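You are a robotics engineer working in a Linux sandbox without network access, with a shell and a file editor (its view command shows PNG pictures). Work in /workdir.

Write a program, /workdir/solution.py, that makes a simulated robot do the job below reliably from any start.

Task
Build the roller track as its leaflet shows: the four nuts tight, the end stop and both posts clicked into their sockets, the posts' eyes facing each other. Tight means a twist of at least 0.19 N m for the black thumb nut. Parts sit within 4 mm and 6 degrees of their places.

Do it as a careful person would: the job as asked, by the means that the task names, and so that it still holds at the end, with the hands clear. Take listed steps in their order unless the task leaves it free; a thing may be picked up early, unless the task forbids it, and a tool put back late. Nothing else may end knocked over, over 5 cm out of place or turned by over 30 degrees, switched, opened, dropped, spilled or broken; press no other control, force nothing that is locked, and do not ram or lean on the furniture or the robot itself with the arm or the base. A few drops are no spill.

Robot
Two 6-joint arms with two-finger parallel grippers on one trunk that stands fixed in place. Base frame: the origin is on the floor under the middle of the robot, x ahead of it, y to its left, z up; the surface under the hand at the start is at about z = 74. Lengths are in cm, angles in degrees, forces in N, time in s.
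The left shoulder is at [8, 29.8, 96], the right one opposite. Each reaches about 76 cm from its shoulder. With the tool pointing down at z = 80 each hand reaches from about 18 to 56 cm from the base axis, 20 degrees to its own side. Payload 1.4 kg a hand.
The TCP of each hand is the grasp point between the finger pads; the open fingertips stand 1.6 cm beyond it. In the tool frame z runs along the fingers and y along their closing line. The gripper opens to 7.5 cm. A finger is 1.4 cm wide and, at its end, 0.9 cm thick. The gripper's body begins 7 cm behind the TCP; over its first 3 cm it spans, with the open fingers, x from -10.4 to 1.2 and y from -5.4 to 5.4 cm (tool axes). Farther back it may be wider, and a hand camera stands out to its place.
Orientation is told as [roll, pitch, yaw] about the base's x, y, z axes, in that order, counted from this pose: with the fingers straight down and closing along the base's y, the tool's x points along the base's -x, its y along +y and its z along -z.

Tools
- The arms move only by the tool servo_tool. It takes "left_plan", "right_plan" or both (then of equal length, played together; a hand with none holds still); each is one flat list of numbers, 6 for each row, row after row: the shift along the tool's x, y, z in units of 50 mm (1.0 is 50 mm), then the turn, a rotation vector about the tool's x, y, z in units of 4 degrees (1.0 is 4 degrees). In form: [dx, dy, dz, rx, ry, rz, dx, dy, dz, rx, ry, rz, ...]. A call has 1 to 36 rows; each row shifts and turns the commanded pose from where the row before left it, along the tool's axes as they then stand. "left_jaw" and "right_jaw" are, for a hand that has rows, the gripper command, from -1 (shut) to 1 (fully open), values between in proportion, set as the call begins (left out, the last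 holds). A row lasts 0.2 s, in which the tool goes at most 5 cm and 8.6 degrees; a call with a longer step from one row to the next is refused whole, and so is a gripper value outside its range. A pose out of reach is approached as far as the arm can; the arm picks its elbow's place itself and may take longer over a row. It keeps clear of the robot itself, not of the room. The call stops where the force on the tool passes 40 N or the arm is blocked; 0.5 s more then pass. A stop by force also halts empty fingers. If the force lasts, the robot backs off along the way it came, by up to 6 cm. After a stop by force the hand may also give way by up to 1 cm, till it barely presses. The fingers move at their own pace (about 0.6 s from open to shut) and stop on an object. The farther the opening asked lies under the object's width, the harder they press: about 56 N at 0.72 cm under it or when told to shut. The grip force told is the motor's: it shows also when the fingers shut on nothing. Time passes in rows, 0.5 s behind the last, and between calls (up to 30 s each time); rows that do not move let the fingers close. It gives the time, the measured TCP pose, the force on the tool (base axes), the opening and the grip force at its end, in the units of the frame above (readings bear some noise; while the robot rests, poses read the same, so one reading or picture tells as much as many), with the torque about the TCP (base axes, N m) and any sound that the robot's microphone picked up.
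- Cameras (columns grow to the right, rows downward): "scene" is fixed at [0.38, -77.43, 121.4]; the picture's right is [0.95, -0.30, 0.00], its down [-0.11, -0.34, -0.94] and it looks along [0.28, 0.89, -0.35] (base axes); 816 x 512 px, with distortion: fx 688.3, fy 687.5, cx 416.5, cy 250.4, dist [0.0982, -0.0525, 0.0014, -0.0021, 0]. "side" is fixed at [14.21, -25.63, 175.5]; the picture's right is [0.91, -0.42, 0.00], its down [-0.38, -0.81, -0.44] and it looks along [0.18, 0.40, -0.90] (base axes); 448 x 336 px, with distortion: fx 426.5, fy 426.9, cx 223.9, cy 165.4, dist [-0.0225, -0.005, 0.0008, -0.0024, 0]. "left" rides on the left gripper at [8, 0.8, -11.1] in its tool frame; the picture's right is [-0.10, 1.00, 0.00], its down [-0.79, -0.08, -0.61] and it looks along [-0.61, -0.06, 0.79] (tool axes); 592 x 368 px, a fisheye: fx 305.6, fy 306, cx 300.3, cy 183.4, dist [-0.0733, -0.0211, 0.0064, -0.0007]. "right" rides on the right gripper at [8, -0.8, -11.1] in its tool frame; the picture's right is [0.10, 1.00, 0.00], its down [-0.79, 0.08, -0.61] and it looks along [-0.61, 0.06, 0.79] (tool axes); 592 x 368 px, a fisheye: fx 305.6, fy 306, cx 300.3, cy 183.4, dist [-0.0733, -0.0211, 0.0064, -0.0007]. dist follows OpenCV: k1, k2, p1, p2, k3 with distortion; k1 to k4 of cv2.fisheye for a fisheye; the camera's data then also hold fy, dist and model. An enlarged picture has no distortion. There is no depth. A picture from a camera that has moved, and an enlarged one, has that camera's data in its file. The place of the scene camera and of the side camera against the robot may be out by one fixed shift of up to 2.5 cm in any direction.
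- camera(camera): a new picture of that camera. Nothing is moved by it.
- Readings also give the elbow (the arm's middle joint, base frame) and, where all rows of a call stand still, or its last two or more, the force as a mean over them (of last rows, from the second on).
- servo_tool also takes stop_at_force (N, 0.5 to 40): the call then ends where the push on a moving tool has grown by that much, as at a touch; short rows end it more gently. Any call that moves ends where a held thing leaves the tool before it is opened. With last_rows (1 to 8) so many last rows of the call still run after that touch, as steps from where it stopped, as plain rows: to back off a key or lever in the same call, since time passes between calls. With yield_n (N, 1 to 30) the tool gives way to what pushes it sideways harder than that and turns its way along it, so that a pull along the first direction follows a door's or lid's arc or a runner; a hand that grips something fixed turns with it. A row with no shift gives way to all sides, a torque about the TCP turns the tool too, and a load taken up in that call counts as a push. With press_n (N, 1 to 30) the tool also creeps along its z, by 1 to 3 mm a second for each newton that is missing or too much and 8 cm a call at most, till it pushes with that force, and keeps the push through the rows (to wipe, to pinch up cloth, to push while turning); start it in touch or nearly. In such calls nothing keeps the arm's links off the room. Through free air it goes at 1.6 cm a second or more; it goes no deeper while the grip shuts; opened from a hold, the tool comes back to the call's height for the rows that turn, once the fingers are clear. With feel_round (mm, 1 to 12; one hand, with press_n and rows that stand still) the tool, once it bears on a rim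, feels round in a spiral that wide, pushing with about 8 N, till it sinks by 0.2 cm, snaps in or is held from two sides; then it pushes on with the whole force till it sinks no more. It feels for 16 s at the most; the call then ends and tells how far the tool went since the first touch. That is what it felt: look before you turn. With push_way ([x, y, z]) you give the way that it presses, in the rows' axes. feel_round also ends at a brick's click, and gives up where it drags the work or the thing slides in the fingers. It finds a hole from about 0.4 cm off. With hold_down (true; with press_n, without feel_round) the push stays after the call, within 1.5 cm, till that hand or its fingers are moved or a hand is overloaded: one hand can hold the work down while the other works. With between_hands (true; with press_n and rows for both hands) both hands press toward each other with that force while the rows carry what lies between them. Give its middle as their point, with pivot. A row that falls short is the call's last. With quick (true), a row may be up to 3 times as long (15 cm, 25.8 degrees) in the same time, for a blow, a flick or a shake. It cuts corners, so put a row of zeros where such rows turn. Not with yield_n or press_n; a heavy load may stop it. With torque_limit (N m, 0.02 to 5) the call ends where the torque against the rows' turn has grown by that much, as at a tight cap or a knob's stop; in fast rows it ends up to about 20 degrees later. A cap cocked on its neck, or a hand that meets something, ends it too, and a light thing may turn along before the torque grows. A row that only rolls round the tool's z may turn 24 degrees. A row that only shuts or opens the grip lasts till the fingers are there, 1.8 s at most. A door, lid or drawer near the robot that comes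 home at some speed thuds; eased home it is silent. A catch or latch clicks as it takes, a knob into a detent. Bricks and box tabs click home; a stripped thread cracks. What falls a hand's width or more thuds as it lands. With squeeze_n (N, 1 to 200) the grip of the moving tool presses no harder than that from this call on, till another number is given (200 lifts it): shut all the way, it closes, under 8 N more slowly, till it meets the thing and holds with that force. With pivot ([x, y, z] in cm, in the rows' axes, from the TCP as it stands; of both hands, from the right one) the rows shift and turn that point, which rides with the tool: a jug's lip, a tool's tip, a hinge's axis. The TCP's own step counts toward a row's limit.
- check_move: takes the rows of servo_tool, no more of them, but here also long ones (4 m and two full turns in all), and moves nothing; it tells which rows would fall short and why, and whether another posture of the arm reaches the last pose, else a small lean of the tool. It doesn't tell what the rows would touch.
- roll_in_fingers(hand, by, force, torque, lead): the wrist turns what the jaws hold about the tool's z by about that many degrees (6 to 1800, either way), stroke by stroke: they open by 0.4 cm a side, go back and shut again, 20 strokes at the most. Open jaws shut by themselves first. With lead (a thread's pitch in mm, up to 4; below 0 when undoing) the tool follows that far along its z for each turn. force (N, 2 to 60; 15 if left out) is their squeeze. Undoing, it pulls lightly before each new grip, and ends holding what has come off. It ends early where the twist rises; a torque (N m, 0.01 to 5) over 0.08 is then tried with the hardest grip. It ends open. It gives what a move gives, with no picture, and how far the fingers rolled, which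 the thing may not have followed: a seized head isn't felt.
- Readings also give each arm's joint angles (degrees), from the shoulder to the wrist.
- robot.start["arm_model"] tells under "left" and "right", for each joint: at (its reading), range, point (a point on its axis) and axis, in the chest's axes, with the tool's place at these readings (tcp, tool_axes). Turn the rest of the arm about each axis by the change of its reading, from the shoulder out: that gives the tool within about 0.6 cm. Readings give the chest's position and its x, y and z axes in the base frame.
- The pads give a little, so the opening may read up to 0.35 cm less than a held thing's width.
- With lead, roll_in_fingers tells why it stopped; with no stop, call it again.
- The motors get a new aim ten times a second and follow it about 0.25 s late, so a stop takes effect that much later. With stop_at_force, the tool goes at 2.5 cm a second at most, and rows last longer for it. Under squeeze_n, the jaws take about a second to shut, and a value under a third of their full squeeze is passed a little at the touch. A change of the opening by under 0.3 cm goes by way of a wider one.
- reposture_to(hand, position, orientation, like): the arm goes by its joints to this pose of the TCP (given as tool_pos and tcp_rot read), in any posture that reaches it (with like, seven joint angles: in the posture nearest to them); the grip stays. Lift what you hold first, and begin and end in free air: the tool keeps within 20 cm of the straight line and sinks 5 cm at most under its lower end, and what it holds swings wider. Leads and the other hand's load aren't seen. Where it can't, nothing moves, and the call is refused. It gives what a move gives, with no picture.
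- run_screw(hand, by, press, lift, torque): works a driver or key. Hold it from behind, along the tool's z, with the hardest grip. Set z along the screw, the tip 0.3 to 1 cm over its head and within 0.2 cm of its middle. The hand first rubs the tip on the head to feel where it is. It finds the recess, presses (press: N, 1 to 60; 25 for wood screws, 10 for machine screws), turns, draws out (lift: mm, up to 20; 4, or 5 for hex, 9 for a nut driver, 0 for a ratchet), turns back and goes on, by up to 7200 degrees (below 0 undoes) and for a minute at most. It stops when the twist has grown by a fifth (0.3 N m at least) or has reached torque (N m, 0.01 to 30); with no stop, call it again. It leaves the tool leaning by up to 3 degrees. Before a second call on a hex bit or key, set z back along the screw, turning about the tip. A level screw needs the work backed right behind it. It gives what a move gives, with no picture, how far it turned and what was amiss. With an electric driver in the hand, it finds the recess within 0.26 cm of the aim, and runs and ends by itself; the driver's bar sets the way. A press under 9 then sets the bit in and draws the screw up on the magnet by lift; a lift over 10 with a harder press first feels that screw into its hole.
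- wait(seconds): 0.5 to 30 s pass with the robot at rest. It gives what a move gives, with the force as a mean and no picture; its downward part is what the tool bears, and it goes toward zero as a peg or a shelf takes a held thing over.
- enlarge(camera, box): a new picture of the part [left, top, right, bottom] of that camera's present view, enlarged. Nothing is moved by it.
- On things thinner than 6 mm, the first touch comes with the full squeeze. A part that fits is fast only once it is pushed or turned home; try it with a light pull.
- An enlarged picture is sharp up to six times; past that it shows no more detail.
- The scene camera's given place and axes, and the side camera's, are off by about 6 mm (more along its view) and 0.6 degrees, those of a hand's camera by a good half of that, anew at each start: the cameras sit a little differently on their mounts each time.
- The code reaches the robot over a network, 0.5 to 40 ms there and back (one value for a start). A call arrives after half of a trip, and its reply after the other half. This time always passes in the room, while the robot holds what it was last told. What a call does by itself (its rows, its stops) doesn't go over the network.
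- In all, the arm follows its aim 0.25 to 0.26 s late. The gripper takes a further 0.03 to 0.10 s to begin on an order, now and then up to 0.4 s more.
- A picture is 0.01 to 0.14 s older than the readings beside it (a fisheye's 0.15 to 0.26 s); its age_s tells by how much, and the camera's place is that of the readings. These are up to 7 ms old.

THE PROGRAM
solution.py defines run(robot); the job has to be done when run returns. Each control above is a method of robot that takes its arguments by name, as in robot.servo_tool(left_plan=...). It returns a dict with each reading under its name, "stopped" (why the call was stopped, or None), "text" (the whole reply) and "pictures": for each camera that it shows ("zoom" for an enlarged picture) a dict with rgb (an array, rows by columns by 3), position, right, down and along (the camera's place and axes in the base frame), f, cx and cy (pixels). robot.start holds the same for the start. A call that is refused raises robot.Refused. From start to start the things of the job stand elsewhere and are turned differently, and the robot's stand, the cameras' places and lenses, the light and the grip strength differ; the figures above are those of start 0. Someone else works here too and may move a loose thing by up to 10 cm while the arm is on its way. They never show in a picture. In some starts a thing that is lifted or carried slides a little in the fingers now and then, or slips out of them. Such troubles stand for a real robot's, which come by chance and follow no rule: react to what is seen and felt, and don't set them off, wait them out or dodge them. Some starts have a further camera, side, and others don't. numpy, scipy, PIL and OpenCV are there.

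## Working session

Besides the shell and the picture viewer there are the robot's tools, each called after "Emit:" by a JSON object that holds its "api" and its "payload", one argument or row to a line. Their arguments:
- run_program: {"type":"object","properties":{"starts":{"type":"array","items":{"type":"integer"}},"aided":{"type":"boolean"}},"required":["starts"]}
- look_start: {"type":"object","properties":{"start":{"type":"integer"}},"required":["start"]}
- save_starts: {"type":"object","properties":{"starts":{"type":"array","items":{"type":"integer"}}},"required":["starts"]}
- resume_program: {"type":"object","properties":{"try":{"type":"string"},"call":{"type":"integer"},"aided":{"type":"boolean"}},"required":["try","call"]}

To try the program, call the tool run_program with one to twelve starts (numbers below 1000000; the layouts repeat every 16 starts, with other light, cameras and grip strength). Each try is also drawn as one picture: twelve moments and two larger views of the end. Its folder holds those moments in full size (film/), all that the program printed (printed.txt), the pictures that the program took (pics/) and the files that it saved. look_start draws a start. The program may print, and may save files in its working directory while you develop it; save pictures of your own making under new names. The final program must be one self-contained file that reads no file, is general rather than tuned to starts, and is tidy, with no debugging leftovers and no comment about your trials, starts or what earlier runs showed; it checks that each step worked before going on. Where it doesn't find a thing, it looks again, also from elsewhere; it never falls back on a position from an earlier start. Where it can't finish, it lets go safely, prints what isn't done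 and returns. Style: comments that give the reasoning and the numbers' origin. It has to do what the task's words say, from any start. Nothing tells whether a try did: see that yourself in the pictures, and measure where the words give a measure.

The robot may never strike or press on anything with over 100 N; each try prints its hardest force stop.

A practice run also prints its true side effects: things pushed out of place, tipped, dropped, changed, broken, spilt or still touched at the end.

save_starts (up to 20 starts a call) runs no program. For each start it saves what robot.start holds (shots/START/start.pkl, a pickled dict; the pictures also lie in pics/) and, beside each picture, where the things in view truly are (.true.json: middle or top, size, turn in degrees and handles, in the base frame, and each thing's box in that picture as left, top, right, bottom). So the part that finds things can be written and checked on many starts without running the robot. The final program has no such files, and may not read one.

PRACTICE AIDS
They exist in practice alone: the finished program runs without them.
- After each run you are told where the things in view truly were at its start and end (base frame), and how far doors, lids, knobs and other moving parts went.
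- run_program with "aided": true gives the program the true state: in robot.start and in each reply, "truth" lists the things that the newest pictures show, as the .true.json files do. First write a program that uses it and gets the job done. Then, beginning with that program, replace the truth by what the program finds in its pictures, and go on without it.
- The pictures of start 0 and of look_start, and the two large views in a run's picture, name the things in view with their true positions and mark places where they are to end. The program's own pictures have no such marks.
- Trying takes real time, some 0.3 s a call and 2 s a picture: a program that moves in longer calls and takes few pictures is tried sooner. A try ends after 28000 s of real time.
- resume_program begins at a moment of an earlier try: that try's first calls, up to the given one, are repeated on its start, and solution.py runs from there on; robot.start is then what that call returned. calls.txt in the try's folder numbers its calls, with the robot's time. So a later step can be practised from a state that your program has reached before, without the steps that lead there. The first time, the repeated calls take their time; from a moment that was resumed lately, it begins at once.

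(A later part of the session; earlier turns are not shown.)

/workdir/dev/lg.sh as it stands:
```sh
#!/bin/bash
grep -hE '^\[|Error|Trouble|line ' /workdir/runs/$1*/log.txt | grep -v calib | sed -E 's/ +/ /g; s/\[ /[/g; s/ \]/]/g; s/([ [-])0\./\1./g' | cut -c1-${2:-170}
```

```bash
cd /workdir; for s in 48 52 54 57; do echo "=== $s"; dev/lg.sh 028_start$s 200 | grep -nE 'TROUBLE|CHECK|SOUGHT|PLAN nut' | cut -c1-190 | tail -32; done
```

```text
=== 48
291:[580.3 v116] CHECK trouble cpu 242
295:[589.7 v118] SOUGHT rail [50.11 -5.73 74.37] .04
342:[727.5 v135] CHECK rail8 cpu 309
343:[727.5 v135] PLAN nut left 1.55 [39.69 8.68 74.7] [-.31 -.11 2.04] tilt 12 0 0 
394:[1054.9 v146] CHECK nut9 cpu 379
395:[1054.9 v146] PLAN nut left .75 [39.8 -11.07 74.7] [. . 1.95] tilt 0 6 0 
450:[1377.2 v157] CHECK nut10 cpu 443
451:[1377.2 v157] PLAN nut left 2.81 [21.75 -5.87 74.7] [.03 -.16 2.] tilt 6 -6 0 
457:[1402.9 v159] TROUBLE the nut is not rightly between the fingers, which shut to .0 cm 
458:[1406.1 v159] CHECK trouble cpu 456
463:[1420.0 v161] SOUGHT nut [21.87 -5.75 75.15] .62
464:[1420.0 v161] PLAN nut left 2.78 [21.87 -5.75 75.15] [.33 . 2.04] tilt 12 0 0 
471:[1454.1 v163] TROUBLE the nut is not rightly between the fingers, which shut to .0 cm 
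472:[1457.6 v163] CHECK trouble cpu 470
477:[1471.4 v165] SOUGHT nut [21.2 -5.67 74.7] .01
478:[1471.4 v165] PLAN nut left 2.24 [41.95 -16.54 74.7] [-.69 .58 2.01] tilt 34 0 0 
525:[1778.3 v176] CHECK nut11 cpu 531
526:[1778.3 v176] PLAN nut left 3.63 [21.2 -5.67 74.7] [. . 1.95] tilt 0 -12 0 
532:[1824.7 v178] TROUBLE the nut is not rightly between the fingers, which shut to .0 cm 
533:[1828.0 v178] CHECK trouble cpu 580
538:[1841.7 v180] SOUGHT nut [21.21 -5.65 74.7] .00
539:[1841.7 v180] PLAN nut left 4.71 [21.21 -5.65 74.7] [.12 .69 2.05] tilt 26 -12 0 
546:[1891.8 v182] TROUBLE the nut is not rightly between the fingers, which shut to .0 cm thud
547:[1895.0 v182] CHECK trouble cpu 628
611:[2122.5 v209] TROUBLE not found: nut thud
612:[2122.5 v209] CHECK trouble cpu 676
680:[2351.7 v238] TROUBLE not found: nut thud
681:[2351.7 v238] CHECK trouble cpu 729
745:[2568.8 v266] SOUGHT nut [43.02 -2.45 74.71] .02
757:[2628.2 v271] PLAN nut left 2.89 [43.02 -2.45 74.71] [-.31 -.11 2.04] tilt 12 0 0 
760:[2637.5 v272] TROUBLE the nut does not show where it was thud
761:[2637.5 v272] CHECK trouble cpu 825
=== 52
122:[277.6 v53] CHECK roller2 cpu 117
153:[322.9 v65] CHECK roller3 cpu 136
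183:[371.3 v77] CHECK roller4 cpu 156
215:[420.6 v89] CHECK roller5 cpu 175
245:[466.5 v101] CHECK roller6 cpu 191
290:[593.8 v118] CHECK rail7 cpu 251
300:[634.0 v121] SOUGHT rail [65.87 .21 74.6] .08
339:[750.6 v138] CHECK rail8 cpu 330
340:[750.6 v138] PLAN nut left .02 [31.82 19.02 74.7] [. . 1.95] tilt 0 0 0 
391:[1054.9 v149] CHECK nut9 cpu 375
392:[1054.9 v149] PLAN nut left 1.85 [32.01 -10.31 74.7] [-.33 . 2.04] tilt 12 0 0 
446:[1363.6 v160] CHECK nut10 cpu 426
447:[1363.6 v160] PLAN nut left 1.00 [55.28 8.41 74.7] [. . 1.95] tilt 0 -6 0 
499:[1659.8 v171] CHECK nut11 cpu 472
500:[1659.8 v171] PLAN nut right 2.33 [45.19 -15.07 74.7] [-.13 .11 2.] tilt 6 0 0 [35. 10.5]
508:[1700.9 v174] TROUBLE the nut slipped out of the fingers 
509:[1700.9 v174] CHECK trouble cpu 489
513:[1708.2 v176] SOUGHT nut [43.11 -12.61 74.7] .02
514:[1708.2 v176] PLAN nut right 6.44 [43.11 -12.61 74.7] [-.31 -.11 2.04] tilt 12 6 0 [33.5 -4.5]
520:[1750.4 v178] TROUBLE the nut is not rightly between the fingers, which shut to 1.3 cm 
521:[1753.4 v178] CHECK trouble cpu 520
525:[1759.7 v180] SOUGHT nut [42.99 -12.28 74.7] .01
526:[1759.7 v180] PLAN nut right 7.02 [42.99 -12.28 74.7] [-.16 -.06 2.] tilt 6 6 0 [33.5 -4.5]
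532:[1803.8 v182] TROUBLE the nut is not rightly between the fingers, which shut to 1.2 cm 
533:[1807.3 v182] CHECK trouble cpu 552
537:[1813.5 v184] SOUGHT nut [43.19 -12.15 74.7] .01
550:[1878.2 v189] PLAN nut right 4.33 [43.19 -12.15 74.7] [-.12 -.69 2.05] tilt 26 6 0 [35. 10.5]
562:[1927.8 v194] PLAN nut left .02 [35.39 10.39 74.71] [. . 1.95] tilt 0 0 0 
610:[2391.3 v204] TROUBLE the nut does not get tight 
611:[2394.6 v204] CHECK trouble cpu 647
637:[2778.0 v205] TROUBLE the nut does not get tight 
638:[2781.1 v205] CHECK trouble cpu 651
=== 54
29:[130.9 v17] CHECK survey cpu 71
61:[179.2 v29] CHECK plate0 cpu 82
91:[224.3 v41] CHECK plate1 cpu 93
121:[263.0 v53] CHECK roller2 cpu 109
154:[316.8 v65] CHECK roller3 cpu 133
190:[383.2 v77] CHECK roller4 cpu 161
222:[436.7 v89] CHECK roller5 cpu 183
252:[487.7 v101] CHECK roller6 cpu 201
295:[620.3 v118] CHECK rail7 cpu 258
301:[637.3 v120] TROUBLE the rail does not show where it was 
302:[640.8 v120] CHECK trouble cpu 262
306:[649.9 v122] SOUGHT rail [61.52 -4.79 74.59] .06
315:[695.8 v125] SOUGHT rail [60.2 -4.75 74.59] .07
461:[897.5 v167] CHECK rail8 cpu 362
462:[897.5 v167] PLAN nut left .02 [39.97 -5.39 74.7] [. . 1.95] tilt 0 0 0 
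560:[1304.0 v194] CHECK nut9 cpu 487
561:[1304.0 v194] PLAN nut right .42 [48.29 -2.31 74.7] [-.33 . 2.04] tilt 12 0 0 
610:[1578.4 v206] CHECK nut10 cpu 508
611:[1578.4 v206] PLAN nut right 2.85 [40.81 -25.7 74.7] [-1.07 . 1.94] tilt 42 0 0 [38. -4.5]
618:[1626.5 v209] TROUBLE the nut slipped out of the fingers 
619:[1629.8 v209] CHECK trouble cpu 536
623:[1637.2 v211] SOUGHT nut [35.67 -7.82 74.71] .02
624:[1637.2 v211] PLAN nut left 3.96 [35.67 -7.82 74.71] [. . 1.95] tilt 0 -6 0 
672:[2098.8 v221] TROUBLE the nut does not get tight 
673:[2102.1 v221] CHECK trouble cpu 595
699:[2488.0 v222] TROUBLE the nut does not get tight 
700:[2491.3 v222] CHECK trouble cpu 601
726:[2859.7 v223] TROUBLE the nut does not get tight 
727:[2862.7 v223] CHECK trouble cpu 605
753:[3239.2 v224] TROUBLE the nut does not get tight 
754:[3242.5 v224] CHECK trouble cpu 610
=== 57
253:[482.2 v101] CHECK roller6 cpu 197
332:[586.0 v125] CHECK rail7 cpu 234
367:[648.1 v137] CHECK rail8 cpu 257
368:[648.1 v137] PLAN nut right .27 [27.18 -8.27 74.7] [. . 1.95] tilt 0 0 0 
399:[712.0 v147] TROUBLE the nut is not on its stud 
400:[715.3 v147] CHECK trouble cpu 277
456:[956.0 v171] TROUBLE not found: nut 
457:[956.0 v171] CHECK trouble cpu 354
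510:[1177.7 v194] TROUBLE not found: nut 
511:[1177.7 v194] CHECK trouble cpu 426
559:[1358.0 v213] SOUGHT nut [48.87 -28.63 74.7] .03
560:[1358.0 v213] PLAN nut left 1.29 [54.9 3.13 74.7] [-.35 .61 2.05] tilt 26 0 0 
604:[1629.9 v224] CHECK nut9 cpu 496
605:[1629.9 v224] PLAN nut right .42 [50.45 -4.3 74.7] [-.33 . 2.04] tilt 12 0 0 
653:[1929.5 v235] CHECK nut10 cpu 540
654:[1929.5 v235] PLAN nut right 3.23 [57.69 -31.72 74.7] [-.54 -.93 1.94] tilt 42 0 0 
782:[2420.1 v270] CHECK nut11 cpu 727
795:[2477.9 v275] PLAN nut right 2.49 [48.87 -28.63 74.7] [-.16 -.88 2.01] tilt 34 0 0 
798:[2483.3 v276] TROUBLE the nut does not show where it was 
799:[2483.3 v276] CHECK trouble cpu 753
855:[2679.4 v300] SOUGHT nut [65.07 36.32 74.7] .01
856:[2679.4 v300] TROUBLE the nut cannot be brought to its seat from where it seems to be 
857:[2679.4 v300] CHECK trouble cpu 805
906:[2867.3 v321] SOUGHT nut [65.58 36.09 74.7] .03
907:[2867.3 v321] TROUBLE the nut cannot be brought to its seat from where it seems to be 
908:[2867.3 v321] CHECK trouble cpu 861
952:[3037.1 v340] SOUGHT nut [65.62 36.14 74.69] .05
953:[3037.1 v340] TROUBLE the nut cannot be brought to its seat from where it seems to be 
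954:[3037.1 v340] CHECK trouble cpu 910
993:[3185.8 v356] SOUGHT nut [65.49 36.19 74.69] .05
994:[3185.8 v356] TROUBLE the nut cannot be brought to its seat from where it seems to be 
995:[3185.8 v356] CHECK trouble cpu 950
```

```bash
cd /workdir; dev/lg.sh 028_start52 200 | sed -n '340,391p;500,512p;562,612p'
```

```text
[750.6 v138] PLAN nut left .02 [31.82 19.02 74.7] [. . 1.95] tilt 0 0 0 
[760.9 v138] miss [-.05 -.18 .21 -.07 .2 .16]
[760.9 v139] locate nut [.15 -.3 .14 .04 -.61 .] .76 194
[763.9 v140] locate nut [.01 -.17 -.17 .04 . .] .70 295
[767.0 v140] down [.03 -.12 . -.14 .13 .1] [-.2 -.9 1.]
[768.9 v140] shut 2.32 55.00 [.02 -.12 .03 -.22 -.06 -.01]
[770.4 v141] grip [-.01 .11 .02 . -.01 .01] [.7 263.] or [-.05 .11 .1 .01 -.49 .02] [.7 264.]
[780.7 v141] miss [.17 .22 -.15 .2 .01 -.43]
[780.7 v142] locate bed [.12 .02 -. .02 -.12 .04] .68 890
[780.7 v143] watch [-.92 .41 -.51 -.77 1.97 3.07] .25 1039
[780.7 v143] grip [-. .03 -. -.01 -. .] [.18 118.] or [.14 .17 .15 -.08 -.15 -.01] [.78 115.]
[796.1 v143] off [-.12 .09 .1 -.12 .09 .09] [. -.1 .5]
[797.5 v143] off [.01 -.04 -.04 .01 -.06 -.05] [-2.2 .4 .6]
[797.5 v144] locate bed [.01 .02 .04 -.02 -.09 -.] .69 861
[797.5 v145] watch [-.9 .4 -.59 -.91 2.31 3.19] .25 1005
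[797.5 v145] grip [-.01 .15 -.01 -.04 . .] [.79 106.] or [. .15 -.03 -.1 .36 .01] [.8 109.]
[797.5 v145] off [. -.03 -.08 . -.05 -.1] [-2.2 .4 .6]
[810.4 v145] landed [-.03 . .62 -.03 -.02 .59] [2. -.3 2.]
[810.4 v146] locate bed [-. .02 . .1 -.03 .03] .68 862
[810.4 v147] watch [-.86 .42 -.62 -.99 2.58 3.31] .24 997
[810.4 v147] grip [-.01 .14 -.01 -.06 .03 -.] [.71 104.] or [-.02 .15 -.04 -.07 1.63 .] [.75 102.]
[810.4 v147] peck 0 0 [-.03 -. .6 -.03 -.02 .57] [2. -.3 2.] 
[824.1 v147] stroke left 24 .00
[827.2 v147] miss [.04 .23 .01 .03 -.17 .25]
[827.2 v148] locate bed [-.05 -.03 -.1 -.1 -.09 .] .71 1023
[841.2 v148] turn 0 -.02 2.26 [-.09 .13 1.74] -> .03 [-.03 .24 1.77] [1.5 -1.4 2.9] None 
[857.9 v148] turn 1 -.06 2.25 [-.25 .03 1.84] -> .07 [-.1 .25 1.86] [2. -.9 4.4] None 
[875.1 v148] turn 2 -.06 2.28 [-.34 -.1 1.81] -> .04 [-.04 .3 1.83] [1.8 -2.4 4.3] None 
[891.8 v148] turn 3 -.01 2.32 [-.22 .03 1.77] -> .04 [-.07 .23 1.81] [1.6 -1.2 3.4] None 
[908.5 v148] turn 4 -.05 2.29 [-.24 .09 1.85] -> .04 [-.12 .21 1.86] [1.6 -2.1 3.2] None 
[925.4 v148] turn 5 -.06 2.27 [-.25 .02 1.82] -> .01 [-.13 .24 1.85] [2.5 -1.8 3.7] None 
[940.8 v148] turn 6 .02 2.25 [-.01 .12 1.77] -> .05 [-.09 .24 1.76] [1.5 -1.8 4.2] None 
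[957.9 v148] turn 7 -.05 2.31 [-.2 .04 1.72] -> .04 [-.06 .26 1.75] [.9 -2.2 2.2] None 
[974.6 v148] turn 8 .00 2.28 [-.07 .13 1.85] -> .05 [-.02 .24 1.82] [1.9 -1.1 3.3] None 
[991.4 v148] turn 9 -.01 2.26 [-.15 .05 1.77] -> .01 [-.07 .28 1.78] [2. -1.9 2.6] None 
[1008.1 v148] turn 10 -.04 2.26 [-.04 .16 1.8] -> .02 [-.1 .2 1.77] [.7 -1. 2.4] None 
[1024.8 v148] turn 11 -.06 2.28 [-.2 .06 1.78] -> .17 [-.17 .18 1.79] [2.9 -2.2 3.1] None 
[1037.4 v148] turn 12 -.09 2.27 [-.25 -. 1.82] -> -.17 [-.21 .08 1.85] [1. .4 1.9] stopped in row 4 (left hand): the torque grew by the amount asked; the commanded pose is now the measured one 
[1043.3 v148] twist -2.73 -.59 [-.07 .19 .21] 
[1044.3 v148] twist -5.45 -3.89 [-.04 .09 .2] 
[1045.2 v148] twist -8.18 -6.78 [. .09 .11] 
[1046.2 v148] twist -10.86 -10.04 [.01 .03 .01] 
[1047.1 v148] twist -13.55 -12.35 [-.04 .05 .16] 
[1048.0 v148] twist -16.23 -14.04 [.09 -.03 .29] 
[1049.0 v148] twist -18.88 -16.58 [-.04 .17 .3] 
[1049.9 v148] twist -21.53 -19.10 [-.09 -.11 .33] 
[1050.9 v148] twist -24.18 -21.46 [-.03 -.02 .4] 
[1051.8 v148] twist -26.79 -24.24 [-.02 -.07 .42] 
[1051.8 v148] turn 13 -.03 2.31 [-.2 -.01 1.67] -> .42 [-.21 .11 1.66] [-1.4 1.3 -.1] None 
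[1054.9 v149] locate bed [-.01 .03 .16 .02 .06 .04] .73 1039
[1054.9 v149] placed nut [.04 -.03 .08 .09 -.67 -.12] .78 144 .11
[1054.9 v149] CHECK nut9 cpu 375
[1659.8 v171] PLAN nut right 2.33 [45.19 -15.07 74.7] [-.13 .11 2.] tilt 6 0 0 [35. 10.5]
[1680.0 v171] miss [-.23 .13 -.24 .02 .03 .49]
[1685.6 v171] miss [-.25 .26 .47 -.36 -.37 .03]
[1685.6 v172] locate nut [.4 -.34 -.14 .42 .49 -.] .59 189
[1688.7 v173] locate nut [.05 .05 -.04 .04 .13 -.] .63 294
[1694.5 v173] down [.01 -.07 -.13 .59 .09 -.17] [1.1 .1 6.1]
[1696.4 v173] shut 2.25 55.10 [.04 -.1 -.08 .45 .03 -.16]
[1697.9 v174] grip [-.01 .01 -.01 -.04 .01 .01] [.59 259.] or [. .01 -.03 -.05 .15 .01] [.59 260.]
[1700.9 v174] TROUBLE the nut slipped out of the fingers 
[1700.9 v174] CHECK trouble cpu 489
[1704.8 v174] miss [.22 .9 -1.18 1.25 .09 -1.4]
[1708.2 v175] miss [-.09 -.07 .21 .03 .07 -.07]
[1708.2 v176] nut [(0.42, array([43.1, -12.6, 74.])), (0.2, array([29.2, -7.4, 74.])), (0.11, array([30.4, -5.3, 74.]))]
[1927.8 v194] PLAN nut left .02 [35.39 10.39 74.71] [. . 1.95] tilt 0 0 0 
[1933.8 v194] miss [.6 -.36 .58 -.97 .19 -.78]
[1939.7 v194] miss [.02 .16 .44 -.2 -.02 -.06]
[1939.7 v195] locate nut [-.23 -.38 -.24 .14 -.21 -.] .73 189
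[1942.7 v196] locate nut [. -.11 -.17 .06 -.09 -.] .65 292
[1949.7 v196] down [.01 -.01 .03 .36 .07 -.16] [.9 -1.7 -1.5]
[1951.7 v196] shut 2.21 55.60 [.01 -.01 .03 .36 .07 -.16]
[1953.2 v197] grip [.01 .12 .01 -.06 .03 .] [.65 263.] or [.01 .12 .01 -.1 .18 .01] [.64 263.]
[1958.4 v197] miss [-.16 -.35 .34 -.24 .02 .22]
[1958.4 v198] locate bed [.42 .27 -.13 .28 .36 -.13] .68 635
[1958.4 v199] watch [-.08 .77 -.25 -1.03 2.92 3.56] .34 1087
[1958.4 v199] grip [-.01 .03 -. -.03 -.02 .01] [.56 112.] or [-.02 .04 .09 -.05 -3.35 .] [.61 113.]
[1973.4 v199] off [.03 .03 .26 .03 .04 .25] [-.5 .1 .4]
[1973.4 v200] locate bed [-.19 -.02 .03 .01 .15 .13] .64 685
[1973.4 v201] watch [-.09 .73 -.45 -.92 2.95 3.59] .32 1106
[1973.4 v201] grip [. .02 -. -.02 . .] [.56 107.] or [.03 .02 -.04 -.04 -.17 -.] [.57 108.]
[1973.4 v201] off [.18 .06 .21 .18 .08 .19] [-.5 .1 .4]
[1985.7 v201] off [.03 -.03 .08 .03 -.03 .06] [.3 -1. .2]
[1987.0 v201] landed [.03 -.04 .45 .03 -.04 .44] [-1.2 -.9 -.1]
[1987.0 v202] locate bed [. -.01 -.03 -.19 -.03 -.04] .63 662
[1987.0 v203] watch [-.03 .78 -.39 -1.07 2.97 3.43] .31 1101
[1987.0 v203] grip [.02 .03 .01 -.03 .01 .] [.59 105.] or [.04 .03 .01 -.03 -1.09 -.] [.59 106.]
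[1987.0 v203] peck 0 0 [.02 -.04 .47 .02 -.04 .45] [-1.2 -.9 -.1] 
[2000.9 v203] stroke left 24 .00
[2009.2 v203] miss [-.05 .28 -.14 .15 -.18 .08]
[2009.2 v204] locate bed [-.14 -.25 .05 .22 -.56 -.12] .76 939
[2022.2 v204] turn 0 .01 2.26 [.1 -.21 1.76] -> .02 [.11 -.2 1.79] [1.6 -.7 4.4] None 
[2038.9 v204] turn 1 .00 2.27 [.16 .14 1.85] -> .06 [.26 -.08 1.78] [2.9 -2. 7.2] None 
[2055.6 v204] turn 2 .04 2.22 [.18 .11 1.87] -> .06 [.18 -.21 1.8] [2.8 -.6 4.7] None 
[2073.2 v204] turn 3 -.02 2.23 [.15 .03 1.73] -> .05 [.23 -.11 1.74] [2.2 -1.7 3.1] None 
[2089.9 v204] turn 4 -.01 2.23 [.17 .07 1.83] -> .06 [.29 -.14 1.85] [2.6 -.8 3.7] None 
[2107.3 v204] turn 5 -.02 2.26 [.28 .15 1.79] -> .07 [.26 -.2 1.76] [2. -2. 5.6] None 
[2125.3 v204] turn 6 .00 2.23 [.25 .1 1.79] -> .04 [.25 -.19 1.78] [1. -1.4 6.2] None 
[2143.3 v204] turn 7 -.03 2.23 [.23 .09 1.65] -> .02 [.2 -.12 1.64] [1.2 -.9 4.3] None 
[2161.3 v204] turn 8 -.03 2.23 [.13 -.02 1.7] -> .01 [.18 -.14 1.75] [1.1 .4 2.3] None 
[2176.7 v204] turn 9 .01 2.27 [.09 -.2 1.74] -> .04 [.19 -.07 1.76] [1.7 -.6 3.6] None 
[2193.4 v204] turn 10 -.01 2.23 [.18 .01 1.77] -> .02 [.23 -.12 1.76] [2.4 -.5 3.4] None 
[2210.9 v204] turn 11 .03 2.24 [.26 .01 1.8] -> .02 [.2 -.18 1.75] [1.8 -.5 5.4] None 
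[2228.9 v204] turn 12 .01 2.23 [.06 . 1.84] -> -.01 [.23 -.15 1.85] [2. -.7 .5] None 
[2245.6 v204] turn 13 .04 2.27 [.26 .1 1.79] -> .04 [.16 -.18 1.78] [1.8 -1.8 4.4] None 
[2263.6 v204] turn 14 -.02 2.20 [.24 -. 1.75] -> .04 [.15 -.2 1.72] [2.7 -1.4 3.3] None 
[2280.4 v204] turn 15 .00 2.23 [.31 .19 1.86] -> .04 [.31 -.16 1.85] [1.8 -1.8 4.2] None 
[2298.4 v204] turn 16 .02 2.22 [.16 .05 1.75] -> .03 [.17 -.16 1.8] [1.1 -.7 2.5] None 
[2315.1 v204] turn 17 -.02 2.22 [.15 .01 1.68] -> .04 [.2 -.13 1.68] [1.9 -.7 3.1] None 
[2330.5 v204] turn 18 .01 2.23 [.02 -.29 1.69] -> .05 [.27 .04 1.71] [1.6 -1.5 2.8] None 
[2347.2 v204] turn 19 -.03 2.24 [.12 .04 1.74] -> .06 [.24 -.11 1.76] [2. .3 2.4] None 
[2364.1 v204] turn 20 -.05 2.24 [.28 .12 1.87] -> .07 [.3 -.15 1.83] [1.4 -.3 3.5] None 
[2381.6 v204] turn 21 -.02 2.23 [.14 -.01 1.93] -> .06 [.2 -.09 1.79] [1.2 -.6 5.2] None 
[2391.3 v204] TROUBLE the nut does not get tight 
[2394.6 v204] CHECK trouble cpu 647
[2394.6 v204] stroke left 24 .00
```

```bash
cd /workdir; dev/lg.sh 028_start54 200 | sed -n '611,673p'; ls runs/028_start54 | head -40; tail -5 runs/028_start54/calls.txt
```

```text
[1578.4 v206] PLAN nut right 2.85 [40.81 -25.7 74.7] [-1.07 . 1.94] tilt 42 0 0 [38. -4.5]
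[1611.2 v206] miss [-.56 .9 -.93 -.76 .5 .92]
[1611.2 v207] locate nut [.36 -.18 -.67 -.39 .56 .] .71 193
[1614.7 v208] locate nut [.23 .08 .13 .04 -.04 -.] .69 297
[1617.7 v208] down [.04 -.04 -.02 .03 -.05 -.24] [-1.4 -.4 .5]
[1619.6 v208] shut 2.18 49.60 [-.01 -.04 -.01 .02 -.17 -.26]
[1621.2 v209] grip [-.08 -.03 -.03 .04 .02 -.01] [.8 261.] or [-.15 -.02 .08 .07 -.1 .01] [.82 256.]
[1626.5 v209] TROUBLE the nut slipped out of the fingers 
[1629.8 v209] CHECK trouble cpu 536
[1633.5 v209] miss [-.01 .69 -.71 -.02 .23 .56]
[1637.2 v210] miss [-. -.15 -.02 .08 -.03 -.12]
[1637.2 v211] nut [(0.61, array([35.7, -7.8, 74.])), (0.31, array([20. , -1.3, 74.])), (0.16, array([33.9, -8.7, 74.]))]
[1637.2 v211] SOUGHT nut [35.67 -7.82 74.71] .02
[1637.2 v211] PLAN nut left 3.96 [35.67 -7.82 74.71] [. . 1.95] tilt 0 -6 0 
[1653.3 v211] miss [-.41 -.06 -.53 .9 .31 .87]
[1658.3 v211] miss [-.3 .02 .48 -.3 .13 .23]
[1658.3 v212] locate nut [-.07 -.4 -.04 .07 .53 -.] .74 212
[1661.3 v213] locate nut [-.04 -.13 -.01 .01 .11 .] .65 335
[1664.3 v213] down [.03 .09 -.01 -.44 -.25 -.04] [2.5 -1.4 2.2]
[1666.1 v213] shut 2.34 49.70 [.11 .31 .12 -.84 -.22 -.04]
[1667.8 v214] grip [.12 -.03 .12 -.08 .19 .02] [.65 295.] or [.07 -.03 .2 -.14 .18 .03] [.67 296.]
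[1673.7 v214] miss [.12 .12 -.46 .23 .06 -.24]
[1673.7 v215] locate bed [-.01 -.27 -.63 .26 1.34 -.08] .60 700
[1673.7 v216] watch [.55 -.84 .77 4.1 -.69 -.54] .26 1194
[1673.7 v216] grip [. .02 . .01 -. -.] [.16 126.] or [.23 .05 .21 -.11 .66 -.01] [.71 122.]
[1689.1 v216] off [.01 .02 .22 .01 .02 .21] [.9 .6 -.3]
[1689.1 v217] locate bed [.04 .02 -.09 .27 .12 .26] .61 671
[1689.1 v218] watch [.49 -.81 .51 3.73 -.93 .08] .26 1196
[1689.1 v218] grip [-.02 .07 -.01 -.05 -.02 -.] [.71 116.] or [-.03 .07 . -.1 -.2 .] [.71 116.]
[1689.1 v218] off [-.03 .11 .28 -.01 .1 .26] [.9 .6 -.3]
[1703.0 v218] off [.03 .07 .11 .05 .05 .07] [-1.2 .3 .5]
[1704.3 v218] landed [.01 -.09 .54 .03 -.11 .42] [-1.5 .5 -.6]
[1704.3 v219] locate bed [.02 -.03 .07 -.15 .01 -.08] .61 594
[1704.3 v220] watch [.8 -.3 1.89 3.06 -.96 .49] .25 1191
[1704.3 v220] grip [-.01 .05 -. -.03 -.02 -.] [.72 109.] or [-.03 .05 .04 -.06 -.41 -.] [.72 110.]
[1704.3 v220] peck 0 0 [-.02 -.11 .47 -. -.13 .35] [-1.5 .5 -.6] 
[1720.0 v220] stroke left 24 .00
[1728.0 v220] miss [.18 -.18 .55 -.43 .12 -.21]
[1728.0 v221] locate bed [.08 .04 .24 .07 -2.95 -.11] .67 860
[1741.1 v221] turn 0 .02 2.22 [.02 -.08 1.74] -> .04 [.35 .13 1.76] [-1.9 -2.7 6.6] None 
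[1757.5 v221] turn 1 .01 2.24 [-.11 -.06 1.72] -> .05 [.45 .17 1.72] [.1 -2.9 5.9] None 
[1774.5 v221] turn 2 -.02 2.29 [-.18 -.14 1.68] -> .05 [.44 .12 1.67] [-.1 -3. 6.1] None 
[1789.8 v221] turn 3 -.03 2.27 [-.05 -.07 1.74] -> .09 [.43 .13 1.71] [. -4.8 7.6] None 
[1806.5 v221] turn 4 .01 2.27 [-.07 -.01 1.81] -> .05 [.44 .14 1.78] [.1 -2.8 7.5] None 
[1823.3 v221] turn 5 -.01 2.26 [-.12 . 1.79] -> .07 [.35 .11 1.76] [-.5 -2.4 6.2] None 
[1839.9 v221] turn 6 -.01 2.27 [-.09 -.03 1.78] -> .07 [.41 .16 1.77] [.1 -4.2 6.6] None 
[1857.8 v221] turn 7 -.02 2.43 [-.12 -.1 1.72] -> .10 [.45 .14 1.77] [-1.1 -4.1 7.7] None 
[1874.5 v221] turn 8 .01 2.36 [-.02 -.03 1.82] -> .06 [.39 .14 1.83] [.5 -3.2 5.8] None 
[1891.2 v221] turn 9 -.02 2.27 [-.08 -.09 1.72] -> .08 [.51 .17 1.72] [.4 -2.9 7.4] None 
[1907.8 v221] turn 10 -.02 2.23 [-.2 -.06 1.69] -> .10 [.44 .17 1.69] [. -3.2 6.5] None 
[1924.5 v221] turn 11 -.03 2.23 [-.07 -.04 1.83] -> .08 [.34 .12 1.82] [.5 -4.1 7.6] None 
[1941.1 v221] turn 12 .00 2.22 [-.05 .01 1.86] -> .04 [.38 .15 1.83] [1.1 -3.7 6.6] None 
[1957.8 v221] turn 13 -.02 2.22 [-.07 -.01 1.76] -> .06 [.38 .14 1.79] [. -2.9 4.3] None 
[1974.6 v221] turn 14 -.03 2.25 [-.14 -.05 1.79] -> .05 [.43 .16 1.75] [.1 -3. 7.] None 
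[1990.0 v221] turn 15 -.02 2.24 [-.05 -.02 1.66] -> .04 [.45 .16 1.73] [1.2 -3.3 4.6] None 
[2006.6 v221] turn 16 .04 2.40 [-.09 -.07 1.73] -> .06 [.4 .11 1.75] [.8 -3.9 7.2] None 
[2021.9 v221] turn 17 -.05 2.36 [.09 .01 1.79] -> .04 [.39 .12 1.78] [.7 -4.1 7.] None 
[2039.0 v221] turn 18 -.01 2.38 [-.14 -.06 1.71] -> .07 [.41 .11 1.77] [.6 -3.7 7.7] None 
[2055.7 v221] turn 19 -.06 2.26 [-.16 -.06 1.73] -> .09 [.45 .18 1.76] [-.1 -4.2 7.6] None 
[2072.3 v221] turn 20 -.02 2.38 [-.04 -.11 1.82] -> .08 [.39 .14 1.84] [1. -2.7 7.4] None 
[2089.0 v221] turn 21 .00 2.32 [-.18 -.07 1.76] -> .05 [.55 .21 1.73] [-.5 -3.8 6.8] None 
[2098.8 v221] TROUBLE the nut does not get tight 
[2102.1 v221] CHECK trouble cpu 595
arm.txt
calls.txt
ck_130.90_survey.pkl
ck_1304.00_nut9.pkl
ck_1578.40_nut10.pkl
ck_1629.80_trouble.pkl
ck_179.20_plate0.pkl
ck_2102.10_trouble.pkl
ck_224.30_plate1.pkl
ck_2491.30_trouble.pkl
ck_263.00_roller2.pkl
ck_2862.70_trouble.pkl
ck_316.80_roller3.pkl
ck_3242.50_trouble.pkl
ck_383.20_roller4.pkl
ck_436.70_roller5.pkl
ck_487.70_roller6.pkl
ck_620.30_rail7.pkl
ck_640.80_trouble.pkl
ck_897.50_rail8.pkl
film
film.png
log.txt
pics
printed.txt
solution.py
views
1147 3238.1 s servo_tool
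1148 3239.2 s servo_tool
1149 3240.7 s servo_tool
1150 3242.5 s servo_tool
1151 3249.7 s servo_tool
```

```bash
cd /workdir/dev; cat w.py; python3 w.py 028/52:173,177,178,182,191,196 -b; cp ../tmp/m.png ../tmp/m1.png;  python3 w.py 028/54:208,212,213,214,217,221 -b
```

```text
from off import *
# w.py run:idx ... : views from several runs, with things as known at that time
a=sys.argv[1:]; sc=.66; bare='-b' in a; a=[x for x in a if x!='-b']
if '-s' in a: i=a.index('-s'); sc=float(a[i+1]); del a[i:i+2]
ims=[]
for x in a:
    r,i=x.split(':'); r=r.replace('/','_start')
    for v in load(r,list(map(int,i.split(',')))): ims.append(draw(v,[] if bare else v.things,sc,label='%s %d'%(r[-2:],v.index)))
tile(ims,2 if len(ims)<5 else 3 if len(ims)<10 else 4)
```

View /workdir/tmp/m1.png

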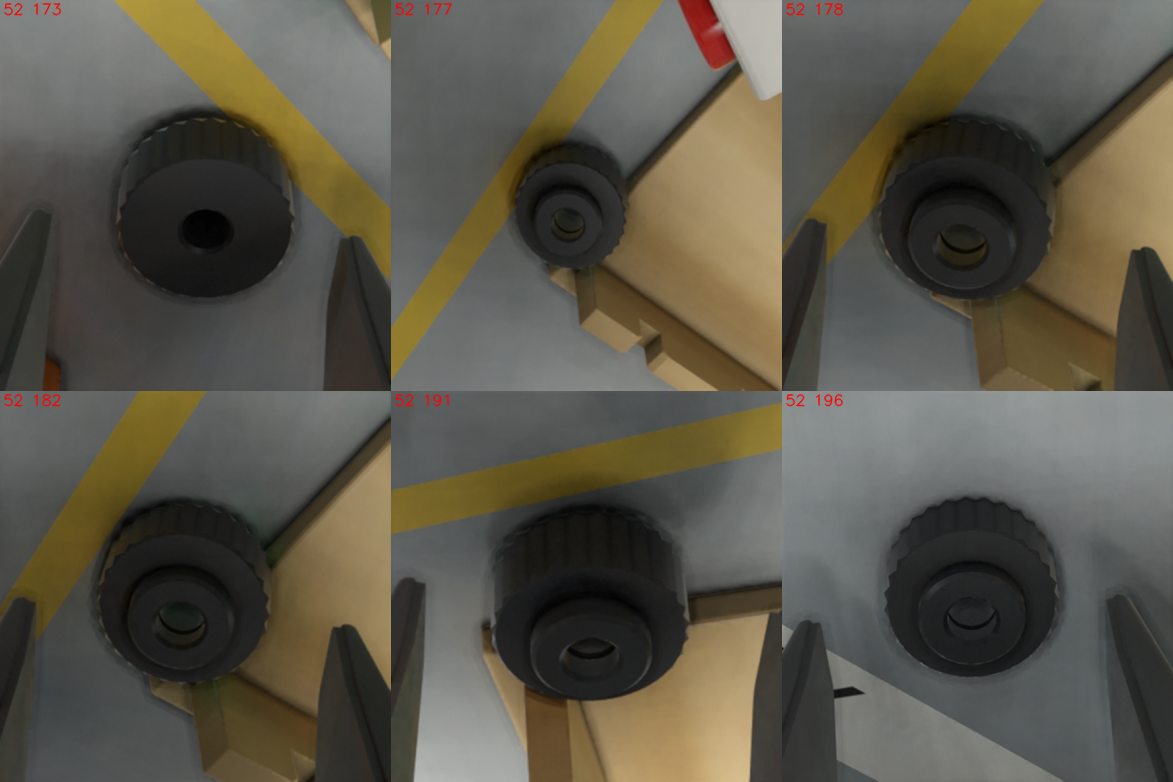

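View /workdir/tmp/m.png

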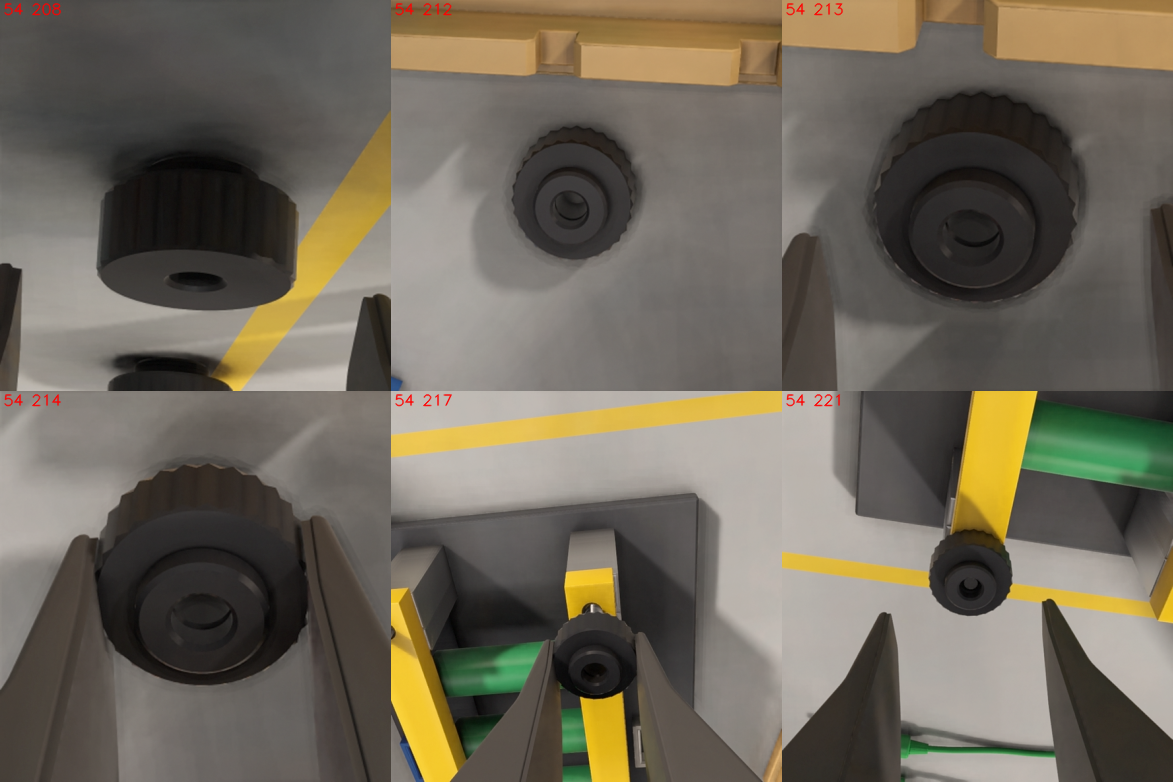

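```bash
cd /workdir; for f in runs/0*/log.txt; do grep -B9 -m3 'TROUBLE.*slipped' $f | grep -E 'PLAN|slipped|shut' | sed -E 's/ +/ /g' | cut -c1-150 | sed "s|^|$(dirname $f | cut -d/ -f2) |"; done | tail -70
```

```text
021_start39 [1133.4 v133] TROUBLE the nut slipped out of the fingers 
021_start40 [274.1 v40] PLAN rail left 1.90 [54.12 -1.06 74.6 ] [3.22 0. 1.87] tilt 8 -4 0 
021_start40 [287.1 v42] shut 1.52 55.00 [ 0.11 -0.08 0.02 0.11 0.31 0.17]
021_start40 [289.9 v43] TROUBLE the rail slipped out of the fingers 
021_start43 [207.3 v35] PLAN rail left 2.22 [ 57.92 -12.95 74.57] [10.57 -0. 1.79] tilt 42 4 0 [49. 28.]
021_start43 [222.9 v37] shut 1.50 55.50 [-0.03 0.19 0.01 -0.19 -0.21 0.25]
021_start43 [227.4 v38] TROUBLE the rail slipped out of the fingers 
027_start43 [28.2 v3] PLAN stop right 0.80 [ 50.92 -16.26 77.42] [0. 0. 7.] tilt 6 0 0 [ 44. -18.]
027_start43 [47.0 v5] shut 0.88 56.80 [ 0.09 -0.01 0.05 0. 0.18 0.02]
027_start43 [54.4 v6] TROUBLE the stop slipped out of the fingers 
028_start51 [1197.9 v217] PLAN rail right 1.25 [ 50.25 -10.14 74.57] [-6. 0. 1.8] tilt 0 0 0 [45.5 3. ]
028_start51 [1222.8 v219] shut 1.45 52.80 [ 0.1 -0.06 0.03 0.38 0.59 -0.01]
028_start51 [1229.8 v220] TROUBLE the rail slipped out of the fingers thud
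028_start52 [1659.8 v171] PLAN nut right 2.33 [ 45.19 -15.07 74.7 ] [-0.13 0.11 2. ] tilt 6 0 0 [35. 10.5]
028_start52 [1696.4 v173] shut 2.25 55.10 [ 0.04 -0.1 -0.08 0.45 0.03 -0.16]
028_start52 [1700.9 v174] TROUBLE the nut slipped out of the fingers 
028_start53 [499.3 v105] PLAN rail left 2.65 [59.67 0.47 74.58] [ 6.89 -0. 1.86] tilt 34 0 0 [39.56 -2.79]
028_start53 [523.5 v107] shut 1.44 54.40 [-0.01 -0.06 0.04 -0.01 -0.35 0.29]
028_start53 [528.6 v108] TROUBLE the rail slipped out of the fingers 
028_start54 [1578.4 v206] PLAN nut right 2.85 [ 40.81 -25.7 74.7 ] [-1.07 0. 1.94] tilt 42 0 0 [38. -4.5]
028_start54 [1619.6 v208] shut 2.18 49.60 [-0.01 -0.04 -0.01 0.02 -0.17 -0.26]
028_start54 [1626.5 v209] TROUBLE the nut slipped out of the fingers 
028_start59 [2980.7 v313] TROUBLE the stop slipped out of the fingers 
```

```bash
cd /workdir; dev/lg.sh 028_start48 200 | sed -n '451,546p' | grep -v 'turn \|twist\|watch\| off '; cd dev;  python3 w.py 028/48:158,159,160,163,178,182
```

```text
[1377.2 v157] PLAN nut left 2.81 [21.75 -5.87 74.7] [.03 -.16 2.] tilt 6 -6 0 
[1395.2 v157] miss [.2 -.44 .96 -.46 -.11 .05]
[1395.2 v158] locate nut [-.04 -.12 .52 .5 -.01 -.] .81 212
[1397.0 v159] locate nut [. -.23 -.08 .13 -.01 -.] .80 311
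[1402.2 v159] down [.23 -. -5.97 -.03 -.47 .33] [-.5 1.5 -.3]
[1402.9 v159] shut .00 41.30 [.26 -.01 -5.84 .05 -.3 .32]
[1402.9 v159] TROUBLE the nut is not rightly between the fingers, which shut to .0 cm 
[1406.1 v159] CHECK trouble cpu 456
[1411.9 v159] miss [-.36 .02 .12 -.75 -.08 -.12]
[1416.1 v159] miss [.11 -.08 .62 -.08 -.1 -.17]
[1420.0 v160] miss [-.14 -.24 .04 -.21 .19 .27]
[1420.0 v161] nut [(0.61, array([21.9, -5.7, 74.4])), (0.61, array([21.8, -5.7, 74.])), (0.23, array([21.7, 11.8, 74.]))]
[1420.0 v161] SOUGHT nut [21.87 -5.75 75.15] .62
[1420.0 v161] PLAN nut left 2.78 [21.87 -5.75 75.15] [.33 . 2.04] tilt 12 0 0 
[1437.2 v161] miss [.11 -.36 .41 -.56 .22 -.41]
[1442.4 v161] miss [.37 .13 -.67 .65 -.14 .11]
[1442.4 v162] locate nut [-.1 -.18 -.22 .02 .15 -.] .82 203
[1445.3 v163] locate nut [-.06 -.21 -.01 -.03 .19 .] .82 333
[1452.2 v163] down [.13 .24 -.39 -.51 -.22 .54] [8.2 -3.8 34.8]
[1454.1 v163] shut .03 43.20 [1.9 .19 -.4 .04 4.86 -.1]
[1454.1 v163] TROUBLE the nut is not rightly between the fingers, which shut to .0 cm 
[1457.6 v163] CHECK trouble cpu 470
[1463.4 v163] miss [.5 -.19 .73 -1.2 -.43 -.5]
[1467.6 v163] miss [.03 .28 -.31 .39 -.1 .03]
[1471.4 v164] miss [.02 -.49 .86 -.43 .24 .02]
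[1471.4 v165] nut [(0.62, array([21.2, -5.7, 74.])), (0.42, array([21.3, -5.7, 74.2])), (0.21, array([21.6, 4.8, 74.]))]
[1471.4 v165] SOUGHT nut [21.2 -5.67 74.7] .01
[1471.4 v165] PLAN nut left 2.24 [41.95 -16.54 74.7] [-.69 .58 2.01] tilt 34 0 0 
[1489.6 v165] miss [.38 -.6 .27 -.04 .11 -.75]
[1495.2 v165] miss [.03 .03 -.69 .55 -.28 .63]
[1495.2 v166] locate nut [.39 -.22 .29 -.03 .17 .] .79 181
[1498.4 v167] locate nut [-.18 -.17 -.03 -.1 -.01 .] .73 270
[1504.0 v167] down [.07 .01 .05 -.1 .02 -.02] [-.8 .2 -.6]
[1505.9 v167] shut 2.35 56.20 [-.23 -.05 -.08 -.02 -.13 -.04]
[1507.5 v168] grip [-.21 .04 -.13 .19 -.19 -.25] [.79 228.] or [-.27 .04 -.04 .37 -.47 -.28] [.83 224.]
[1514.3 v168] miss [.01 -.39 -.12 .22 .76 -.22]
[1514.3 v169] locate bed [-.16 .12 . -.31 -.11 -.33] .85 1011
[1514.3 v170] grip [.03 -.02 .02 .01 .04 .01] [.24 91.] or [-.16 -.04 -.09 .16 -.4 -.06] [.79 87.]
[1530.0 v171] locate bed [-.04 -.05 . -.13 .15 .15] .86 954
[1530.0 v172] grip [. -.03 . .06 .01 -.04] [.78 85.] or [-. -.03 .01 .13 .03 -.06] [.77 85.]
[1544.2 v172] landed [-.11 -.09 .45 -.08 -.09 .56] [-6. -2.7 4.5]
[1544.2 v173] locate bed [-.06 -.02 -.1 -.18 .19 .04] .88 962
[1544.2 v174] grip [-. . -. .09 -.04 -.1] [.7 82.] or [.01 . -.01 .19 -.66 -.13] [.71 83.]
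[1544.2 v174] peck 0 0 [-.06 -.11 .54 -.04 -.11 .64] [-6. -2.7 4.5] 
[1559.3 v174] stroke left 24 .00
[1563.7 v174] miss [-.33 .09 -.1 .34 .21 .27]
[1563.7 v175] locate bed [.01 .01 .09 .46 -.19 .24] .81 892
[1778.3 v176] locate bed [.04 -.06 .02 -.01 .14 -.04] .80 921
[1778.3 v176] placed nut [.06 -.01 .08 .17 -.6 .03] .85 146 .11
[1778.3 v176] CHECK nut11 cpu 531
[1778.3 v176] PLAN nut left 3.63 [21.2 -5.67 74.7] [. . 1.95] tilt 0 -12 0 
[1815.7 v176] miss [.57 .36 -.59 .21 -.33 -.3]
[1815.7 v177] locate nut [-.07 -.39 .33 .31 .38 -.] .80 206
[1817.8 v178] locate nut [-.01 -.33 -.14 -.01 .04 .] .74 315
[1823.0 v178] down [.44 .19 -2.5 -.09 -.17 .62] [-1. .6 .8]
[1824.7 v178] shut .00 41.60 [.4 .23 -2.14 -.08 -.1 .51]
[1824.7 v178] TROUBLE the nut is not rightly between the fingers, which shut to .0 cm 
[1828.0 v178] CHECK trouble cpu 580
[1833.7 v178] miss [.32 -.26 .22 -1.03 -.14 -.51]
[1837.8 v178] miss [.25 .2 -.29 .25 .01 -.22]
[1841.7 v179] miss [-.22 -.61 1.15 -.67 .03 .45]
[1841.7 v180] nut [(0.63, array([21.2, -5.7, 74.])), (0.23, array([22. , -6.2, 74.])), (0.2, array([21.4, -6.4, 74.2]))]
[1841.7 v180] SOUGHT nut [21.21 -5.65 74.7] .00
[1841.7 v180] PLAN nut left 4.71 [21.21 -5.65 74.7] [.12 .69 2.05] tilt 26 -12 0 
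[1876.0 v180] miss [.02 .05 -.74 .28 .17 -.33]
[1880.9 v180] miss [-.44 -.33 -.36 .53 -.66 .89]
[1880.9 v181] locate nut [.04 -.47 .26 .12 .26 .] .78 190
[1884.0 v182] locate nut [-.19 -.09 -.32 -.03 .05 .] .74 295
[1890.1 v182] down [-.57 -.27 -1.82 .46 -.91 -.81] [1.2 3.6 26.4]
[1891.8 v182] shut .01 43.40 [-.96 .35 -1.37 -.55 -2.19 .67]
[1891.8 v182] TROUBLE the nut is not rightly between the fingers, which shut to .0 cm thud
```

```bash
cd /workdir; for s in 48 49 50 51 52 53 54 55 56 57 58 59; do echo -n "$s: "; grep -E 'PLAN|RAKE|TROUBLE' runs/028_start$s/log.txt | awk '{ if ($3=="PLAN") {printf "%s%s ", substr($4,1,3), ($NF ~ /\]$/ ? "*" : "")} else if ($3=="RAKE") printf "rake "; else if ($0 ~ /slipped/) printf "SLIP "; else printf "! " }'; echo; done; dev/lg.sh 028_start59 200 | grep -B14 -A6 -m1 slipped
```

```text
48: pla pla rol rol rol rol rol rai rai* ! rai* rai nut nut nut ! nut ! nut nut ! nut ! ! ! ref* nut ! 
49: pla pla rol rol rol rol rol rai* rai rake rai* rai nut nut sto* nut* nut nut* nut sto ref* ref sen 
50: pla pla rol rol rol rol rol rai rai nut nut nut nut sto ! sto ! sto ! sto ! sto ! 
51: pla pla rol rol rol rol rol rai ! rai ! rai rai* SLIP rai nut nut nut nut sto ! sto ! sto ref sen 
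52: pla pla rol rol rol rol rol rai* rai rake rai* rai nut nut nut nut* SLIP nut* ! nut* ! ref* nut* nut ! ! 
53: pla pla rol rol rol rol rol rai* SLIP rai rake rake rake rake rake rai* rai ! rai nut nut nut nut* nut sto ! sto ! sto ! sto ! sto ! 
54: pla pla rol rol rol rol rol rai* rai rai* ! rake rai nut nut nut* SLIP nut ! ! ! ! 
55: pla pla rol rol ! rol rol ! ! ! ! ! 
56: pla pla ref* rol ! ! ! ! ! 
57: pla pla rol rol rol rol rol rai rai nut ! ! ! nut nut nut ref* nut ! ! ! ! ! 
58: pla pla rol rol rol rol rol rai rai rake rai* rai nut nut nut ! nut ref* nut sto ref sen* sen 
59: pla pla rol rol rol rol rol rai rake rai nut nut nut* nut nut sto ! sto ! SLIP ! ! 
[2945.8 v309] off [. .08 .17 .02 .08 .16] [-.7 -1.6 .]
[2947.1 v309] off [-.08 .03 .08 -.06 .01 .07] [-.5 -.3 .]
[2948.4 v309] off [.07 -.01 -.03 .09 -.02 -.03] [. -.9 -.4]
[2949.8 v310] locate bed [-.01 . .07 .09 .01 .06] .76 823
[2949.8 v311] watch [-.23 .16 -.73 1.36 2.88 2.47] .30 1065
[2949.8 v311] grip [. .01 . .03 .14 .05] [.72 85.] or [-.06 .01 .06 .09 .88 .02] [.8 85.]
[2949.8 v311] off [-.03 -.02 -.01 -. -.03 .] [-2.3 -1.9 .1]
[2962.4 v311] landed [-.04 -.23 .49 -.02 -.24 .54] [-1.5 -1.2 6.5]
[2962.4 v312] locate bed [.01 .02 -.13 .01 -.08 .02] .76 820
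[2962.4 v313] watch [-.21 .24 -.72 1.15 2.63 2.45] .31 1072
[2962.4 v313] grip [.01 . . .06 .04 .04] [.67 68.] or [-.09 .01 .08 .13 .84 .04] [.81 69.]
[2962.4 v313] peck 1 300 [-.03 -.24 .61 -.01 -.25 .65] [-1.5 -1.2 6.5] 
[2974.2 v313] TROUBLE the stop does not go in 
[2974.2 v313] CHECK trouble cpu 1114
[2980.7 v313] TROUBLE the stop slipped out of the fingers 
[2983.9 v313] CHECK trouble cpu 1117
[2987.3 v313] miss [-.03 .02 .5 -.21 .15 .68]
[2990.9 v314] miss [.08 .01 -.46 .34 -.23 -.37]
[2990.9 v315] stop [(0.55, array([43.5, -12.8, 75.3])), (0.51, array([38.6, -19.3, 75.3])), (0.48, array([38.5, -19.3, 75.2]))]
[2990.9 v315] SOUGHT stop [41.42 -15.46 74.91] 83.86
[2990.9 v315] TROUBLE the stop cannot be brought to its seat from where it seems to be 
```

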